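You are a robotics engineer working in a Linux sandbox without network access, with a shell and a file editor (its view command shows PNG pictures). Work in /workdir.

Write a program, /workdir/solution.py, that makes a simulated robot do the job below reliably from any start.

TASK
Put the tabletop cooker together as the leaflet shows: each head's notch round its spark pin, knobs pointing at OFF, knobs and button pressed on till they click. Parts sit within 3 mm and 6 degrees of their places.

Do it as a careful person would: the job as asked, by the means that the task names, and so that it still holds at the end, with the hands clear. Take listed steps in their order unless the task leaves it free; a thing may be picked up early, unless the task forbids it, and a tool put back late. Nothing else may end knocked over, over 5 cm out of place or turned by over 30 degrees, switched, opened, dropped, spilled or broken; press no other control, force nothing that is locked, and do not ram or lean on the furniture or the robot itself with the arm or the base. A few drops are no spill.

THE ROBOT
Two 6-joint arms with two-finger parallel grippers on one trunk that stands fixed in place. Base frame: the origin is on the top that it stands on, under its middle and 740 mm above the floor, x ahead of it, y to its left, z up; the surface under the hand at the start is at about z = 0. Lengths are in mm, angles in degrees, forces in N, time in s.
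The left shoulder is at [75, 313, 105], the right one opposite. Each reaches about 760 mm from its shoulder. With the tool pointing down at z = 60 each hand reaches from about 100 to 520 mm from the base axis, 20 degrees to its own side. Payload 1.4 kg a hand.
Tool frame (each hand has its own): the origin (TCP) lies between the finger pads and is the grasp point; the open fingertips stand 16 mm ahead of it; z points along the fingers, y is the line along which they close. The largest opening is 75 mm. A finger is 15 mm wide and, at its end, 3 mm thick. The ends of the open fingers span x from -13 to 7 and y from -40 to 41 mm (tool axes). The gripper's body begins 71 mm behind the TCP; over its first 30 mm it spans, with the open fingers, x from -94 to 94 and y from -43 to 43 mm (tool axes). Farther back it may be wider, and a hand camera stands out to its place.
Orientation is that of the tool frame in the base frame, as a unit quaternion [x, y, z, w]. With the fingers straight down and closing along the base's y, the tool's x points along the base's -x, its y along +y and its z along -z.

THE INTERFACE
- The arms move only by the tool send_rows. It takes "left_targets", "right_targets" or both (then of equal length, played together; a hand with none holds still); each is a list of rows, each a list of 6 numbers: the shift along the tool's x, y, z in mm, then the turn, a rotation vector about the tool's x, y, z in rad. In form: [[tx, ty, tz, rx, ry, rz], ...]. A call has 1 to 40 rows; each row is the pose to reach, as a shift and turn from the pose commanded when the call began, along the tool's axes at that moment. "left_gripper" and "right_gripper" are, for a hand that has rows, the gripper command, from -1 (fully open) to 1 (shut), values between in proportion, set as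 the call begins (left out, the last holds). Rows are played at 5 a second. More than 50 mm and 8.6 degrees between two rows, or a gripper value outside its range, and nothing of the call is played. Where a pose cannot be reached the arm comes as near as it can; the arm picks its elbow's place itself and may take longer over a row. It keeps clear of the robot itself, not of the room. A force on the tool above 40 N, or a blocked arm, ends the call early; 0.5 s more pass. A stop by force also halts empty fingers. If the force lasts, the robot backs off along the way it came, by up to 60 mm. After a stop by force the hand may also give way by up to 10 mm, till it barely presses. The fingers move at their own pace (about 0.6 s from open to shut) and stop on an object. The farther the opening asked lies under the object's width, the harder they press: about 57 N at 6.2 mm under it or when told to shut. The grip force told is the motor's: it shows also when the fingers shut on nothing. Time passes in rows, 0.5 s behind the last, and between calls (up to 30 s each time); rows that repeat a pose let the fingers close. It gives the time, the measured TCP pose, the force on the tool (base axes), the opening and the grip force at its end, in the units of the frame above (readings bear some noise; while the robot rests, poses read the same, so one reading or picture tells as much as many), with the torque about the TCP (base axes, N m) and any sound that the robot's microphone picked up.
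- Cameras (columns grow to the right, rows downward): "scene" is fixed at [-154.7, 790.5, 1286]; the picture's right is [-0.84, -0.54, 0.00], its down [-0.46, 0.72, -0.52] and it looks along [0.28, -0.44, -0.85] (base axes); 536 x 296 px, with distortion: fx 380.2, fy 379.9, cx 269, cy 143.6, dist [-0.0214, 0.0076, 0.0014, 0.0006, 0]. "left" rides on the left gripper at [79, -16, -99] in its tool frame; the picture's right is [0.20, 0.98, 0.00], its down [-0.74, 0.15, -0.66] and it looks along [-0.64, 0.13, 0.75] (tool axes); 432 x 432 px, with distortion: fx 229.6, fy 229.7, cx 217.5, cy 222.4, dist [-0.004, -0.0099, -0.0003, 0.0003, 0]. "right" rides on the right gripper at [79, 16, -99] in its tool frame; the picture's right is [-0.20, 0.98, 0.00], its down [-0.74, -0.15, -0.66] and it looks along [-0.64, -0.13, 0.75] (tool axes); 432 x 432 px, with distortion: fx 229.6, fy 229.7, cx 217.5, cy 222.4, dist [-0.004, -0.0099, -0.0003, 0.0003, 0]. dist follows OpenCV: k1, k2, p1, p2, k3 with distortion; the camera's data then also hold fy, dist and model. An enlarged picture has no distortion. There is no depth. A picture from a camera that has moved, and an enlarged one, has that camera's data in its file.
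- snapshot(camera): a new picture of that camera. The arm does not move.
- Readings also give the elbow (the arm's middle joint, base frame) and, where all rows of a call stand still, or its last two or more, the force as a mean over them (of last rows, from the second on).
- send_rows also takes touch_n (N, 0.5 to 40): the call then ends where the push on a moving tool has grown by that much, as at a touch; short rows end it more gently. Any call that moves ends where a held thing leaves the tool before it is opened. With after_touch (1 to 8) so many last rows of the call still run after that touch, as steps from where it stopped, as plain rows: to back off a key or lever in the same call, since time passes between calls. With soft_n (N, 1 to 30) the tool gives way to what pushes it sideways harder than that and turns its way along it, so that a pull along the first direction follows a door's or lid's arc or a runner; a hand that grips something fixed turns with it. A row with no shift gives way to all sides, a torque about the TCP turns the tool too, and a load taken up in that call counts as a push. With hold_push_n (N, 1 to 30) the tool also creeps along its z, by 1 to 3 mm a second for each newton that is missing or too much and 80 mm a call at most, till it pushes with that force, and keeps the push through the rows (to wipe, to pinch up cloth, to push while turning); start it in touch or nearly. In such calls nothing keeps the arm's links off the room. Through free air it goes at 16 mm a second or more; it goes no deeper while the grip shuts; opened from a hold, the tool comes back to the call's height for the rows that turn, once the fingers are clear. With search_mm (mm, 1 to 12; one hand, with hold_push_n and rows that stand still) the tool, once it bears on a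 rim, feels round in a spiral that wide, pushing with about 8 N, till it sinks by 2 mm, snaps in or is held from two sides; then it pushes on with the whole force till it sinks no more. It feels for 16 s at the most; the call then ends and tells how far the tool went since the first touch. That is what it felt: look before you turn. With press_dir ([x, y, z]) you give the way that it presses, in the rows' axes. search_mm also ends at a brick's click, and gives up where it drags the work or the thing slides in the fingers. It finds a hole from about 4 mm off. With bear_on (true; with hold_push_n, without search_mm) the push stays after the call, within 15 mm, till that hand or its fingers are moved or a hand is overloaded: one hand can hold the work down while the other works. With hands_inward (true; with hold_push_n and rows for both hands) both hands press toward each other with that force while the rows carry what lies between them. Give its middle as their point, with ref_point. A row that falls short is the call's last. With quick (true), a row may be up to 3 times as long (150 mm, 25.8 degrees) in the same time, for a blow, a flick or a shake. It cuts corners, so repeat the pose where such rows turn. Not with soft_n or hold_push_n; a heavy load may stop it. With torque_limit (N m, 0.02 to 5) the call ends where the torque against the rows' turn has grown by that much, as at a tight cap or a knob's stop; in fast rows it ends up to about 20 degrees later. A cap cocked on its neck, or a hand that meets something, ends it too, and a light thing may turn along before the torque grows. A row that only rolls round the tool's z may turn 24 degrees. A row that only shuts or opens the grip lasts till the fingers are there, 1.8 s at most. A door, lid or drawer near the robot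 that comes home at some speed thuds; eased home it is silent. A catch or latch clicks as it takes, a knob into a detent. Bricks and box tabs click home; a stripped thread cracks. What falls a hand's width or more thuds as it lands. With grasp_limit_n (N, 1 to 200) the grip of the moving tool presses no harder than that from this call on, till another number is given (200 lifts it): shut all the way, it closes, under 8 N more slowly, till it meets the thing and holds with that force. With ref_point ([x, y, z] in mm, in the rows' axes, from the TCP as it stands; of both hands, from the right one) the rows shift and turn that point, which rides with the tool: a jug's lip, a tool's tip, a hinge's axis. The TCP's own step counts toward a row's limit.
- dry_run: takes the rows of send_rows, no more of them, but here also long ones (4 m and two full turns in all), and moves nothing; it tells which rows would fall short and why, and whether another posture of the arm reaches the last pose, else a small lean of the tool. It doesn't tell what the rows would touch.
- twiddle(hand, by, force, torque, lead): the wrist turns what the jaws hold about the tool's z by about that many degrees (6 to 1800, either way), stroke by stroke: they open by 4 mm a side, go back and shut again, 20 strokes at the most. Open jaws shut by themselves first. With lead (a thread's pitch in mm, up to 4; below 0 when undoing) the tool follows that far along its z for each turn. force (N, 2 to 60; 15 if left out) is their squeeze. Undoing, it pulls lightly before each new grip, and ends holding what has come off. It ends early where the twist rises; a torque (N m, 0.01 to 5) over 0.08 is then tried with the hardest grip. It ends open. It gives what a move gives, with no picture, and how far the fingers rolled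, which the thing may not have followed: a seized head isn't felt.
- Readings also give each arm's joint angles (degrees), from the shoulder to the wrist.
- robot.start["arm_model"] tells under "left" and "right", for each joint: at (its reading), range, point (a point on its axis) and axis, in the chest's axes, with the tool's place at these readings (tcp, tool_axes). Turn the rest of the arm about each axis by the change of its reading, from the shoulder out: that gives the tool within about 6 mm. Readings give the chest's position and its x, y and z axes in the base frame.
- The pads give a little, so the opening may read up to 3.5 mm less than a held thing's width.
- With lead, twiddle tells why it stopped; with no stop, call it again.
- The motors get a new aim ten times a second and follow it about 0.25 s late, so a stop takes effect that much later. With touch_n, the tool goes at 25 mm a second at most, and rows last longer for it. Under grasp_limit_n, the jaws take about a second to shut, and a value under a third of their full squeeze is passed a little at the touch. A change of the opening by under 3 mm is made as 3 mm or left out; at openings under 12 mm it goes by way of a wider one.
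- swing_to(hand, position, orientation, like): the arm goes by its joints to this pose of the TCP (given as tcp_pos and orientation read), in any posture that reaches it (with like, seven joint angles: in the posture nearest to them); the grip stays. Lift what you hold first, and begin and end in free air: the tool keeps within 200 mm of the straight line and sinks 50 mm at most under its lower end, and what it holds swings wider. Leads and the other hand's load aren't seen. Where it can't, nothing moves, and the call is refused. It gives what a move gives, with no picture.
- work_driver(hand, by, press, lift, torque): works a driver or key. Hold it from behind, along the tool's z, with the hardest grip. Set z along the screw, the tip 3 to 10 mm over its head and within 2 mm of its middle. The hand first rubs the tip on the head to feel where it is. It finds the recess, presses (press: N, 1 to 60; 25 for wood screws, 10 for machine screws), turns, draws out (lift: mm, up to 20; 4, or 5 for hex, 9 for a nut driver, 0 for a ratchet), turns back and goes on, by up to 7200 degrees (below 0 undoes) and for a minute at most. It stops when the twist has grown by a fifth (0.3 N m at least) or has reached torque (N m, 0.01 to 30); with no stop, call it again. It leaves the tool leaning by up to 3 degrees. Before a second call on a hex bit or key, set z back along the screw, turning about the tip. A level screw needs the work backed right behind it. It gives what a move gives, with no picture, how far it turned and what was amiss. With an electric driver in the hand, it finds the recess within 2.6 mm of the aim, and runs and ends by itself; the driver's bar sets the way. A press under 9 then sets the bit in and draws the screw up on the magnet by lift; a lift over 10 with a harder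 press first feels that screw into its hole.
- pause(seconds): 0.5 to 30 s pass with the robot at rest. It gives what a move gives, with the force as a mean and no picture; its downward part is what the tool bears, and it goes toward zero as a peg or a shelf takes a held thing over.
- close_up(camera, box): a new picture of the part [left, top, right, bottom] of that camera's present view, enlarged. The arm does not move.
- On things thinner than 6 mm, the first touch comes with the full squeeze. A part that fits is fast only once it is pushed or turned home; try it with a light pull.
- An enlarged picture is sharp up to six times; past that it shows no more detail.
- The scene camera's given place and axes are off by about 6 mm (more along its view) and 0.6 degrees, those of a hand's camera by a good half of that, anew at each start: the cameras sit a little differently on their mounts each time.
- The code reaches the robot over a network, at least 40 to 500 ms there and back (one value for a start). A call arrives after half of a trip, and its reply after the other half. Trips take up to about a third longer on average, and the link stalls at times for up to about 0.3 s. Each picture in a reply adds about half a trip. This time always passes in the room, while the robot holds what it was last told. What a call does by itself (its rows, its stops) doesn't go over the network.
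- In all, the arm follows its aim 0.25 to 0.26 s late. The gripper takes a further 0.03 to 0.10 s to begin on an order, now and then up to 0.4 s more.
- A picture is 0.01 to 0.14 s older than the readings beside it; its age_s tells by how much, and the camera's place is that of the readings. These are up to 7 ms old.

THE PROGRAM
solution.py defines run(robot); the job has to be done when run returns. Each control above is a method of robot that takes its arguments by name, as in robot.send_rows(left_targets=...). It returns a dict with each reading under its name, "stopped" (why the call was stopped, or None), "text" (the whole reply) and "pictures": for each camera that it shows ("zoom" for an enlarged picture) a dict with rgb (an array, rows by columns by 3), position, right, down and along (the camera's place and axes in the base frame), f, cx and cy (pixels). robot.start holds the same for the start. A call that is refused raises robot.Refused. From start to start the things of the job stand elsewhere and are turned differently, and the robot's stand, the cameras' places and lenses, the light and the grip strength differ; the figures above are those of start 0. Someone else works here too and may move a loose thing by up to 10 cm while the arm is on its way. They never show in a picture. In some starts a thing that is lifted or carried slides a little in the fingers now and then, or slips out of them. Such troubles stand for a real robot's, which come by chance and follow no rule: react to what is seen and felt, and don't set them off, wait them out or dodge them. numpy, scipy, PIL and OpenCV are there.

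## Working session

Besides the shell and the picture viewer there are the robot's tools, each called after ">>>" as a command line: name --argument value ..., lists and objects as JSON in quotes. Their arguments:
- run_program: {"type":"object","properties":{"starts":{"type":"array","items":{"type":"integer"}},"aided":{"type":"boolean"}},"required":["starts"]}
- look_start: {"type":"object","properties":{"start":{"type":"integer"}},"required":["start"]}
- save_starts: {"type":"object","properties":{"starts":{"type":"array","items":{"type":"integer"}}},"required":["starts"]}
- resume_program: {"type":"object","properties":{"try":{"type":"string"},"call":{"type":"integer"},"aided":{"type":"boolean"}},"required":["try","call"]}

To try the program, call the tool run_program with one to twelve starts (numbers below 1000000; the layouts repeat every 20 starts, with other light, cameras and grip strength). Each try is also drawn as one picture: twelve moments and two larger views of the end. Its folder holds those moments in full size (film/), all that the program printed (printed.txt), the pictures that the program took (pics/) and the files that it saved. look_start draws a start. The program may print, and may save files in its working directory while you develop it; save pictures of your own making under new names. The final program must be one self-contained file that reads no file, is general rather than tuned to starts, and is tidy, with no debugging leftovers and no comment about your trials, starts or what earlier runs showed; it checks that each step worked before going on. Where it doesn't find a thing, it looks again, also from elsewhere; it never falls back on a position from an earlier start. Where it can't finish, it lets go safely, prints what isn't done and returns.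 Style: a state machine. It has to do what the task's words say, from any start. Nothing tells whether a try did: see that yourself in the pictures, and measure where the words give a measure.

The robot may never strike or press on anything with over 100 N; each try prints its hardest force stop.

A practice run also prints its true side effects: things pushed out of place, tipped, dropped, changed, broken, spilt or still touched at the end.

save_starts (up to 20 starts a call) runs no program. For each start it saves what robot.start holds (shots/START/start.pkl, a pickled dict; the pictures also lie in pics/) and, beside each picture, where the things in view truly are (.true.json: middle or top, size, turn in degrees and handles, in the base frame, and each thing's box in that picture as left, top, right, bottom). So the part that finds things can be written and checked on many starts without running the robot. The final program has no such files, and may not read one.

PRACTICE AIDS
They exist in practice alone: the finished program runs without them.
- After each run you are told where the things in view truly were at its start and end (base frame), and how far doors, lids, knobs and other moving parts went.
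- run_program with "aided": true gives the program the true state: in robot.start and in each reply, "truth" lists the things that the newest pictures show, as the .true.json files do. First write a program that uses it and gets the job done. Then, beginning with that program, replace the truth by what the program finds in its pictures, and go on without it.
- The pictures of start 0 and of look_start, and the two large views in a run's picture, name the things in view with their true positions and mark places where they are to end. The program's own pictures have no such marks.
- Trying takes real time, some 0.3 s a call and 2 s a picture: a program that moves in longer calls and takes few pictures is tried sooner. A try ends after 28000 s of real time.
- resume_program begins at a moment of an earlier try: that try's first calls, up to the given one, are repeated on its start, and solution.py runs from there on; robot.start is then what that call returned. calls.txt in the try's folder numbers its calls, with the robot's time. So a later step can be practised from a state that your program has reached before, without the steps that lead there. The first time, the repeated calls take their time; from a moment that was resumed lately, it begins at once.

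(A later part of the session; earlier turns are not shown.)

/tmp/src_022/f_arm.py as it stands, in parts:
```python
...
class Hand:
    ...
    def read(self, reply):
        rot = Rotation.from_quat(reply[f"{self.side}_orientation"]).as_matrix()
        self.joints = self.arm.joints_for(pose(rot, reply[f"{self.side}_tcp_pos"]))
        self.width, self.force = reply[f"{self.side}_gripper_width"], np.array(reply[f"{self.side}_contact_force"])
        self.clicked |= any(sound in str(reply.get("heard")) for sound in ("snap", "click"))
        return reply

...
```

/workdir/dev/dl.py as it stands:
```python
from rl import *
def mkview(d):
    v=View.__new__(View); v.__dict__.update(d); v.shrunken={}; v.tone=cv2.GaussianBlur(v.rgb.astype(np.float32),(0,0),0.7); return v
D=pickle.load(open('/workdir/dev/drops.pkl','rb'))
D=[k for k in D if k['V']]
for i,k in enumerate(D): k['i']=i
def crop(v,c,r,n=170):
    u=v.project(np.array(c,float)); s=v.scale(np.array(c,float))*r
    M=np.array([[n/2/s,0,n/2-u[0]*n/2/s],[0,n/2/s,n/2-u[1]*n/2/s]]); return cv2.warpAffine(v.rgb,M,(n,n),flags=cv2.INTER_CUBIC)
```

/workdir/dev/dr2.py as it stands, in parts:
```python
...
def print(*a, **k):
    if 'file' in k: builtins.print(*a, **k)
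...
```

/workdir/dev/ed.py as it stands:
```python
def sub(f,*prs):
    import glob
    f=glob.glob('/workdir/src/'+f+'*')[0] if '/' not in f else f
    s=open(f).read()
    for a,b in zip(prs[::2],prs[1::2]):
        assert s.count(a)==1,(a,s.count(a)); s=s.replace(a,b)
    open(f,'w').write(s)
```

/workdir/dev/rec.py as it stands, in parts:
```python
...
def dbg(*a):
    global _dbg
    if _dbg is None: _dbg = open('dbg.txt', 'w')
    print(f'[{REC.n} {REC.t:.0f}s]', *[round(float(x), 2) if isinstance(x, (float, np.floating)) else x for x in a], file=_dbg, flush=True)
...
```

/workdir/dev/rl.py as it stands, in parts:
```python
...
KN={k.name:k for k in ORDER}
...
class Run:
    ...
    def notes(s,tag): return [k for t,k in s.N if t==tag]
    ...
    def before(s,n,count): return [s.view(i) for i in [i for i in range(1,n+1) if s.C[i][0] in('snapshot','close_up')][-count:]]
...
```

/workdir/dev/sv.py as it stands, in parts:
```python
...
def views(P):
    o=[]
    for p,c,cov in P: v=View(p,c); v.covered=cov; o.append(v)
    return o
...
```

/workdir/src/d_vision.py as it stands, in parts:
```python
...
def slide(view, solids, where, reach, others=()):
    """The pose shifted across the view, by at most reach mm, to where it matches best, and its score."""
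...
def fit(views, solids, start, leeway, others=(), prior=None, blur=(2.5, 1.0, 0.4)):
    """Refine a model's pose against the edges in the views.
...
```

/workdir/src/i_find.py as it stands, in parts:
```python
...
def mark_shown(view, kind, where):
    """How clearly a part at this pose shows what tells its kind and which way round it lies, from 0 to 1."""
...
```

```bash
cd /workdir/dev; cat > /tmp/e.py <<'EOF'
from ed import sub
sub('d_','''    starts = sorted(starts[:60], key=lambda s: -s[1] - sum(slide(view, solids, s[0], 14, others)[1] for view in views[1:]))
    fits = [fit(views, solids, start, leeway, others, prior, blur) for start, _ in starts[:8]]''',
'''    starts = sorted(starts[:140], key=lambda s: -s[1] - sum(slide(view, solids, s[0], 14, others)[1] for view in views[1:]))
    fits = [fit(views, solids, start, leeway, others, prior, blur) for start, _ in starts[:max(8, len(starts) // 4)]]''')
EOF
./py /tmp/e.py; timeout 575 ./py tb.py button head flame | sort -k2,2 -s
```

```text
47
74 burner head 180 OK  t179 z0 [0.72 0.69] [0.9 0.9] | t168 z1 [0.49 0.5 ] [0.9 0.8] 28s
105 burner head 180 OK  t179 z1 [0.68 0.61] [1. 1.] | t147 z7 [0.44 0.43] [1. 1.] 28s
116 burner head 152 OK  t147 z3 [0.61 0.49] [1. 1.] | t27 z0 [0.42 0.41] [1. 1.] 29s
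137 burner head 69 OK  t70 z1 [0.78 0.8 ] [1.  0.9] | t110 z-0 [0.53 0.53] [1.  0.9] 26s
150 burner head 180 OK  t177 z0 [0.66 0.7 ] [1. 1.] | t2 z7 [0.45 0.45] [1. 1.] 25s
183 burner head 180 OK  t176 z0 [0.72 0.74] [1. 1.] | t162 z2 [0.48 0.53] [1. 1.] 24s
184 burner head 180 OK  t179 z-3 [0.71 0.64] [1. 1.] | t2 z4 [0.39 0.39] [1. 1.] 26s
25 flame ring 159 OK  t161 z2 [0.82 0.83] [1. 1.] | t19 z3 [0.82 0.84] [0. 0.] 18s
54 flame ring 174 OK  t173 z-1 [0.83 0.85] [0.8 1. ] | t160 z1 [0.57 0.53] [0.4 0.5] 23s
86 flame ring 147 OK  t148 z-2 [0.79 0.81] [1. 1.] | t33 z-2 [0.81 0.78] [0. 0.] 22s
96 flame ring 0 BAD t2 z1 [0.72 0.7 ] [0.5 0.5] | t179 z-2 [0.79 0.8 ] [0.4 0.4] 23s
146 flame ring 180 OK  t179 z-1 [0.79 0.86] [1. 1.] | t0 z-1 [0.85 0.87] [0.1 0. ] 21s
166 flame ring 180 OK  t179 z-2 [0.89 0.9 ] [1. 1.] | t0 z-2 [0.83 0.78] [0. 0.] 21s
178 flame ring 180 OK  t179 z1 [0.89 0.84] [1. 1.] | t0 z1 [0.9 0.9] [0. 0.] 21s
181 flame ring 159 OK  t160 z-1 [0.82 0.8 ] [1.  0.9] | t21 z0 [0.84 0.84] [0.  0.1] 20s
22 spark button 180 OK  t179 z2 [0.69 0.73] [1. 1.] | t1 z3 [0.45 0.44] [1. 1.] 15s
46 spark button 90 OK  t90 z-5 [0.66 0.66] [1. 1.] | t100 z5 [0.34 0.62] [1. 1.] 18s
76 spark button 180 BAD - | t165 z1 [0.62 0.55] [1. 1.] 14s
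138 spark button 90 OK  t90 z-1 [0.68 0.75] [1. 1.] | t104 z-4 [0.64 0.44] [1. 1.] 15s
158 spark button 90 OK  t90 z1 [0.7 0.7] [1. 1.] | t77 z-1 [0.35 0.71] [1. 1.] 16s
```

```bash
cd /workdir/dev; cat > /tmp/a.py <<'EOF'
from rl import *
import multiprocessing as mp,re
def one(d):
    R=Run(d.split('/')[-1]); o=[]; seen=set()
    for k in R.notes('sight'):
        if k.get('state')!='CHECK': continue
        z,w=R.before(k['n'],2); key=(k['kind'],k['guess'][1,3]>R.ck[1,3]+5)
        o.append((k['kind'],key not in seen,float(mark_shown(z,KN[k['kind']],k['part'][0])),d[-8:],k['n'])); seen.add(key)
    return o
O=sum(mp.Pool(2).map(one,sorted(glob.glob('/workdir/runs/019_*')+glob.glob('/workdir/runs/02[02]_*'))),[])
for kind in KN:
  for fresh in (True,False):
    m=sorted((round(o[2],2),o[3],o[4]) for o in O if o[0]==kind and o[1]==fresh)
    if m and m[0][0]<1: print(kind,fresh,len(m),np.percentile([x[0] for x in m],[10,50]),m[:4])
for d in sorted(glob.glob('/workdir/runs/01[789]_*')+glob.glob('/workdir/runs/02[02]_*')):
    T=open(d+'/dbg.txt').read()
    for b in T.split('] plan ')[1:]:
        m=re.search(r'cost (\S+) (\S+) .* lean (-?\d+)',b)
        if m[1]==m[2] and int(m[3])>=30: print(d[-12:],b[:11],m[3],'aims',b.count(' held '),re.findall('SETBACK (.{30})',b)[:1],end=' ; ')
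EOF
timeout 550 ./py /tmp/a.py
```

```text
burner head True 72 [0.91 0.98] [(0.34, 'start108', 204), (0.79, 'start104', 205), (0.81, '_start72', 208), (0.88, 'start108', 456)]
burner head False 10 [0.96 0.98] [(0.92, 'start101', 269), (0.96, 'start108', 375), (0.97, 'start106', 342), (0.98, '_start41', 292)]
flame ring True 72 [0.77 0.97] [(0.7, 'start109', 301), (0.71, '_start99', 262), (0.72, '_start40', 311), (0.72, '_start52', 463)]
flame ring False 8 [0.76 0.83] [(0.71, 'start105', 476), (0.78, '_start75', 447), (0.78, 'start105', 367), (0.82, '_start75', 383)]
lid True 72 [1. 1.] [(0.0, '_start75', 483), (0.25, '_start45', 353), (0.72, 'start105', 472), (0.73, '_start40', 373)]
lid False 89 [0.97 1.  ] [(0.0, '_start75', 709), (0.0, '_start99', 565), (0.79, '_start99', 562), (0.84, '_start67', 560)]
/017_start29 pan support 30 aims 5 [] ; /017_start32 pan support 35 aims 14 ['the pan support does not go do'] ; /018_start29 pan support 30 aims 5 [] ; /019_start40 pan support 35 aims 6 [] ; /019_start42 pan support 30 aims 5 [] ; /019_start45 lid 0 (520. 30 aims 5 [] ; /019_start49 pan support 30 aims 4 [] ; /019_start52 pan support 35 aims 5 [] ; /020_start72 pan support 35 aims 6 [] ; 022_start100 pan support 35 aims 5 [] ; 022_start102 pan support 30 aims 4 [] ; 022_start104 pan support 30 aims 6 [] ; 022_start105 lid 0 (525. 35 aims 11 [] ; 
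```

```bash
cd /workdir; ls; wc -l src/*; cat src/a_geom.py src/b_solids.py src/c_models.py
```

```text
dev
pics
runs
shots
solution.py
src
start0
   88 src/a_geom.py
  128 src/b_solids.py
   87 src/c_models.py
  193 src/d_vision.py
   84 src/e_plan.py
  200 src/f_arm.py
   70 src/g_routes.py
   38 src/h_calib.py
  162 src/i_find.py
  127 src/j_moves.py
  173 src/k_bench.py
  324 src/l_job.py
 1674 total
import collections
import enum
import functools
import itertools

import cv2
import numpy as np
from scipy.optimize import least_squares
from scipy.spatial import ConvexHull
from scipy.spatial.transform import Rotation

cv2.setNumThreads(1)

# ---------------------------------------------------------------- geometry
# Poses are 4 x 4 matrices in mm; angles are degrees, rotation vectors radians.

UP = np.array([0.0, 0.0, 1.0])
norm = np.linalg.norm


def pose(rot=None, at=(0, 0, 0)):
    m = np.eye(4)
    if rot is not None:
        m[:3, :3] = rot
    m[:3, 3] = at
    return m


def shift(x=0.0, y=0.0, z=0.0):
    return pose(at=(x, y, z))


def rot_of(vec):
    return cv2.Rodrigues(np.array(vec, float))[0]


def vec_of(rot):
    return Rotation.from_matrix(rot[:3, :3]).as_rotvec()


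def turn(axis, degrees):
    return pose(rot_of(np.eye(3)["xyz".index(axis)] * np.radians(degrees)))


def inv(m):
    return pose(m[:3, :3].T, -m[:3, :3].T @ m[:3, 3])


def apply(m, points):
    return np.asarray(points, float) @ m[:3, :3].T + m[:3, 3]


def unit(v):
    return v / np.maximum(norm(v, axis=-1, keepdims=True), 1e-9)


def nudge(m, step):
    """The pose m shifted by step[:3] and turned by step[3:] about its own origin (outer axes)."""
    return pose(rot_of(step[3:]) @ m[:3, :3], m[:3, 3] + step[:3])


def between(a, b):
    """The step that nudges pose a to pose b."""
    return np.r_[b[:3, 3] - a[:3, 3], vec_of(b[:3, :3] @ a[:3, :3].T)]


def yaw_of(m):
    return np.degrees(np.arctan2(m[1, 0] - m[0, 1], m[0, 0] + m[1, 1]))


def tilt_of(m):
    return np.degrees(np.arccos(np.clip(m[2, 2], -1, 1)))


def upright(m, height):
    """The pose m set level at a height."""
    return shift(*m[:2, 3], height) @ turn("z", yaw_of(m))


def wrap(degrees, period=360.0):
    return (degrees + period / 2) % period - period / 2


def spread(mm, degrees):
    """Six standard deviations of a pose; each argument is one number or one for each axis."""
    return np.r_[np.ones(3) * mm, np.radians(np.ones(3) * degrees)]


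# ---------------------------------------------------------------- solids
# A solid lists points and tangents on its edges, and tells how far rays go before they meet it.


def segments(ends, pitch):
    points, tangents = [], []
    for a, b in np.array(ends, float):
        n = max(2, int(round(norm(b - a) / pitch)))
        points.append(a + (b - a) * ((np.arange(n) + 0.5) / n)[:, None])
        tangents.append(np.tile(unit(b - a), (n, 1)))
    return np.vstack(points), np.vstack(tangents)


class Lathe:
    """A body of revolution about an upright axis; the profile lists (radius, height)."""

    def __init__(self, profile, at=(0, 0), count=48, dark=False, plain=(), notch=None, rungs=3):
        self.profile, self.at, self.dark = np.array(profile, float), np.r_[at, 0.0], dark
        self.rungs = np.linspace(0.2, 0.8, rungs)
        angle = (np.arange(count) + 0.5) * 2 * np.pi / count
        ring = np.c_[np.cos(angle), np.sin(angle), 0 * angle]
        rims = [(r, z) for i, (r, z) in enumerate(self.profile) if r > 0 and i not in plain]
        points = np.vstack([ring * r + UP * z for r, z in rims])
        keep = np.ones(len(points), bool)
        if notch:
            keep = (points[:, 0] < notch[0]) | (abs(points[:, 1]) > notch[1])
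        self.points = points[keep] + self.at
        self.tangents = np.tile(np.cross(UP, ring), (len(rims), 1))[keep]
        self.walls = [(a[0], a[1], b[1]) for a, b in zip(self.profile, self.profile[1:])
                      if a[0] == b[0] > 0 and b[1] - a[1] > 3.2]
        low, high = self.profile[:, 1].min(), self.profile[:, 1].max()
        self.middle = self.at + UP * (low + high) / 2
        self.radius = np.hypot(self.profile[:, 0].max(), (high - low) / 2)

    def edges(self, eye):
        points, tangents = [self.points], [self.tangents]
        x, y, _ = eye - self.at
        for (r, low, high), side in itertools.product(self.walls, (-1, 1)):
            angle = np.arctan2(y, x) + side * np.arccos(min(1.0, r / max(np.hypot(x, y), 1e-6)))
            foot = self.at + [r * np.cos(angle), r * np.sin(angle), 0]
            points.append(foot + np.outer(low + (high - low) * self.rungs, UP))
            tangents.append(np.tile(UP, (len(self.rungs), 1)))
        return np.vstack(points), np.vstack(tangents)

    def hit(self, eye, rays):
        o = eye - self.at
        (r0, z0), (r1, z1) = self.profile[:-1].T[:, :, None], self.profile[1:].T[:, :, None]
        dd, od, oo = (rays[:, :2] ** 2).sum(1), rays[:, :2] @ o[:2], o[:2] @ o[:2]
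        dz, flat = rays[:, 2], z0 == z1
        with np.errstate(all="ignore"):
            t = (z0 - o[2]) / dz
            r = np.sqrt(oo + t * (2 * od + t * dd))
            best = np.where(flat & ((r - r0) * (r - r1) <= 0) & (t > 0), t, np.inf)
            slope = (r1 - r0) / (z1 - z0)
            base = r0 + slope * (o[2] - z0)
            a, b, c = dd - (slope * dz) ** 2, od - base * slope * dz, oo - base ** 2
            root = np.sqrt(b * b - a * c)
            for t in ((-b - root) / a, (-b + root) / a):
                z = o[2] + t * dz
                best = np.where(((z - z0) * (z - z1) <= 0) & (t > 0) & (t < best), t, best)
        return best.min(0)


class Block:
    """A convex body, given by its corners."""

    def __init__(self, corners, pitch=4.0, dark=False):
        self.corners, self.dark = np.array(corners, float), dark
        hull = ConvexHull(self.corners)
        self.planes = np.unique(hull.equations.round(6), axis=0)
        ends = sorted({tuple(sorted(set(hull.simplices[i]) & set(hull.simplices[j])))
                       for i, near in enumerate(hull.neighbors) for j in near
                       if hull.equations[i, :3] @ hull.equations[j, :3] < 0.9999})
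        self.points, self.tangents = segments(self.corners[np.array(ends)], pitch)
        self.middle = self.corners.mean(0)
        self.radius = norm(self.corners - self.middle, axis=1).max()

    def edges(self, eye):
        return self.points, self.tangents

    def hit(self, eye, rays):
        along = self.planes[:, :3] @ rays.T
        with np.errstate(all="ignore"):
            t = -(self.planes[:, :3] @ eye + self.planes[:, 3])[:, None] / along
        enter = np.where(along < 0, t, 0).max(0)
        leave = np.where(along >= 0, t, np.inf).min(0)
        return np.where(enter < leave, enter, np.inf)


class Lines:
    """A chain of edges on another solid: the mark that tells which way a part points."""

    def __init__(self, corners):
        self.points, self.tangents = segments(list(zip(corners, corners[1:])), 1.0)
        self.dark, self.middle, self.radius = False, self.points.mean(0), 0.0

    def edges(self, eye):
        return self.points, self.tangents

    def hit(self, eye, rays):
        return np.full(len(rays), np.inf)


def box(xs, ys, zs, yaw=0.0, bevel=0.0, **style):
    corners = np.array(list(itertools.product(xs, ys, zs)), float)
    if bevel:
        inward = np.sign(corners.mean(0) - corners) * bevel
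        corners = np.vstack([corners + inward * (1 - axis) for axis in np.eye(3)])
    return Block(apply(turn("z", yaw), corners), **style)


def skin(solids):
    """Points spread over the edges of the solids."""
    points = np.vstack([solid.points for solid in solids])
    return points[np.unique((points / 2).round(), axis=0, return_index=True)[1]]


def first_hit(solids, eye, rays):
    """How far each unit ray from the eye goes before it meets one of the solids."""
    best = np.full(len(rays), np.inf)
    for solid in solids:
        to = solid.middle - eye
        near = np.flatnonzero(to @ to - (rays @ to) ** 2 < solid.radius ** 2)
        if len(near):
            best[near] = np.minimum(best[near], solid.hit(eye, rays[near]))
    return best


# ---------------------------------------------------------------- the cooker, its parts and the hand
# The cooker's origin is the middle of its top; x points to its back, the side of the spark pins and
# of OFF. A part's origin is the middle of its underside; x points along its notch or pointer.

TOP, BOARD, OPEN = 56.0, 10.0, 75.0
BURNERS, SHAFTS, STEMS = [(40, -78), (40, 78)], [(-78, -78), (-78, 78)], [(-78, 0)]
SOCKETS = [(x + dx, y + dy) for x, y in BURNERS for dx in (-58, 58) for dy in (-58, 58)]

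FITTINGS = (
    [Lathe([(8.4, 0), (8.4, 4.5), (8.05, 4.85), (5.05, 4.85), (4.7, 4.5), (4.7, 0)], at, 24, dark=True)
     for at in SOCKETS]
    + [Lathe([(30.9, 0), (30.9, 1.9), (29.9, 2.9), (14.3, 2.9), (14.3, 14.7), (13.3, 15.7), (0, 15.7)], at)
       for at in BURNERS]
    + [Lathe([(2, 2.9), (2, 23.6), (1, 24.6), (0, 24.6)], (x + 26.7, y), 8) for x, y in BURNERS]
    + [Lathe([(9, 0), (9, 0.8), (3, 0.8), (3, 11.8), (2, 12.8), (0, 12.8)], at, 24) for at in SHAFTS + STEMS])
CASING = [box((-120, 120), (-160, 160), (-TOP, 0))]
LEAFLET = [Block([(x, y, z) for y in (-207, 207) for x, z in ((5, 0), (95, 270), (220, 270), (220, 0))])]
SHELF = [box((110, 400), (-900, -610), (-TOP, 400), pitch=50)]
ARM_FOOT = [Lathe([(35, 0), (35, 150), (0, 150)]), box((-45, 50), (-130, 130), (0, 25))]
POST = [Lathe([(45, 0), (45, 300), (0, 300)])]

# A way to hold a part: the point between the pads, the level that the fingertips keep above, the
# part's width there, and the yaws by which the hold may be turned round the part.
Hold = collections.namedtuple("Hold", "point tips width yaws", defaults=[range(0, 360, 15)])


class Kind:
    """A kind of part. It looks the same when turned by its period; a round one has period 0.

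    It sits at the level over the cooker's top. On its way down it meets a pin or a rim at each
    of the heights over its seat that entries lists. Spare holds serve to shift it, not to seat it.
    """

    def __init__(self, name, places, level, entries, period, holds, solids, spare_holds=()):
        self.name, self.entries, self.period, self.holds, self.solids = name, entries, period, holds, solids
        self.seats = [shift(x, y, level) for x, y in places]
        self.skin = skin(solids)
        self.radius, self.height = norm(self.skin[:, :2], axis=1).max(), max(s.points[:, 2].max() for s in solids)
        self.middle, self.spare_holds = UP * self.height / 2, list(spare_holds)
        self.hover = max(entries[0] + 14, self.radius / 3)


DRIP_RING = Kind("drip ring", BURNERS, -0.9, (25.5, 3.8), 0, [Hold((0, y, 9), 4.5, 2.5) for y in (-53, 53)], [
    Lathe([(54, 0), (54, 11), (52.4, 11), (52, 3), (31, 3), (31, 0)], count=72, plain=(3, 5))])
HEAD = Kind("burner head", BURNERS, 3.6, (21.7, 12.8), 360, [Hold((0, 0, 9), 3, 56, range(0, 360, 10))], [
    Lathe([(15, 0), (28.8, 0), (28.8, 13.3), (27.8, 14.3), (16.85, 14.3), (16.85, 19.5), (15.85, 20.5), (11.8, 20.5),
           (11.8, 13), (15, 13), (15, 0)], plain=(8, 9, 10), notch=(20, 5.7)),
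    *(Lines([(27.1, 5.7, z), (21.9, 5.7, z), (21.9, -5.7, z), (27.1, -5.7, z)]) for z in (0, 14.3))])
FLAME_RING = Kind("flame ring", BURNERS, 17.0, (7,), 0, [Hold((0, 0, 9), 3, 45)], [
    Lathe([(23.1, 0.4), (23.1, 13.7), (22.6, 14.2), (18.25, 14.2), (17.4, 13.4), (17.4, 0.7), (23.1, 0.4)], plain=(6,))])
LID = Kind("lid", BURNERS, 24.9, (6.7,), 0, [Hold((0, 0, 9.5), 2.5, 52)], [
    Lathe([(0, 0), (16, 0), (16, 6.8), (24.25, 6.8), (25.3, 7.25), (25.75, 8.3), (25.75, 10.5), (25.3, 11.55),
           (24.25, 12), (0, 12)], count=108, dark=True)])
SUPPORT = Kind("pan support", BURNERS, -0.8, (5.7,), 90, [Hold((x, 0, 41), 31, 6, (0, 90, 180, 270)) for x in (-40, 42)], [
    solid for yaw in (0, 90, 180, 270) for solid in (
        box((54.3, 61.7), (-61.7, 61.7), (16.5, 24), yaw, 0.8, dark=True),
        box((54.3, 61.7), (-2.85, 2.85), (16.5, 46), yaw, 0.8, dark=True),
        box((30.2, 61.7), (-2.85, 2.85), (36.4, 46), yaw, 0.8, dark=True),
        Lathe([(0, 0), (1.9, 0), (3.8, 1.9), (3.8, 17.5), (0, 17.5)], turn("z", yaw)[:2, :2] @ [58, 58], 12, True))])
KNOB = Kind("knob", SHAFTS, 1.5, (11.5,), 360, [Hold((0, 0, 22), 14.5, 11.5, (0, 180))], [
    Lathe([(0, 0), (17.2, 0), (17.9, 0.7), (17.9, 12.4), (17.2, 13.1), (0, 13.1)], dark=True),
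    box((-18.1, 18.1), (-5.9, 5.9), (12, 27.3), bevel=1.6, dark=True, pitch=1.5),
    Lines([(17, 1.3, 27.3), (3.9, 1.3, 27.3), (3.9, -1.3, 27.3), (17, -1.3, 27.3)])],
    [Hold((0, 0, 19), 10, 35, (90, 270)), Hold((0, 0, 9), 2.5, 35)])
BUTTON = Kind("spark button", STEMS, 0.8, (12,), 0, [Hold((0, 0, 12), 5, 20)], [
    Lathe([(0, 0), (3.8, 0), (10, 0), (10, 16.8), (8.8, 18), (8, 18), (0, 18)], count=36, rungs=8)])
ORDER = [DRIP_RING, HEAD, FLAME_RING, LID, SUPPORT, KNOB, BUTTON]
STEPS = [(kind, index) for kind in ORDER for index in range(len(kind.seats))]
COVERED_BY = {HEAD: FLAME_RING, FLAME_RING: LID}
RESTS_ON, PUSH_FITS = {FLAME_RING: HEAD, LID: FLAME_RING}, (KNOB, BUTTON)

FINGER = [[(5.12, 0.12, 16), (5.12, 2.92, 16), (-5.61, 0.15, 16.11), (-5.61, 1.5, 16.11)],
          [(5.38, 0.61, -11.28), (5.38, 7.65, -11.28), (-18.05, 0.1, 1.75), (-18.05, 5, 1.75)],
          [(6.13, 3.74, -55), (6.13, 25.47, -55), (-67.12, 3.14, -55), (-67.12, 29.34, -55)]]
SLIDE_RAIL = np.array(list(itertools.product((-94, 12), (-62, 62), (-100, -67))), float)
HAND_CORNERS = np.array([(75, 0, -115), (-25, 45, -75), (-25, -45, -75)])
PALM = np.array([(x, y, z) for z, front, side in ((-71, 94, 43), (-101, 122, 50))
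                 for x in np.linspace(-94, front, 11) for y in np.linspace(-side, side, 5)])


@functools.lru_cache(maxsize=None)
def fingers(width, pitch=4.0):
    sections = np.array(FINGER) + [0, width / 2, 0]
    return [Block(np.vstack(pair) * [1, side, 1], pitch, dark=True)
            for side in (1, -1) for pair in zip(sections, sections[1:])]
```

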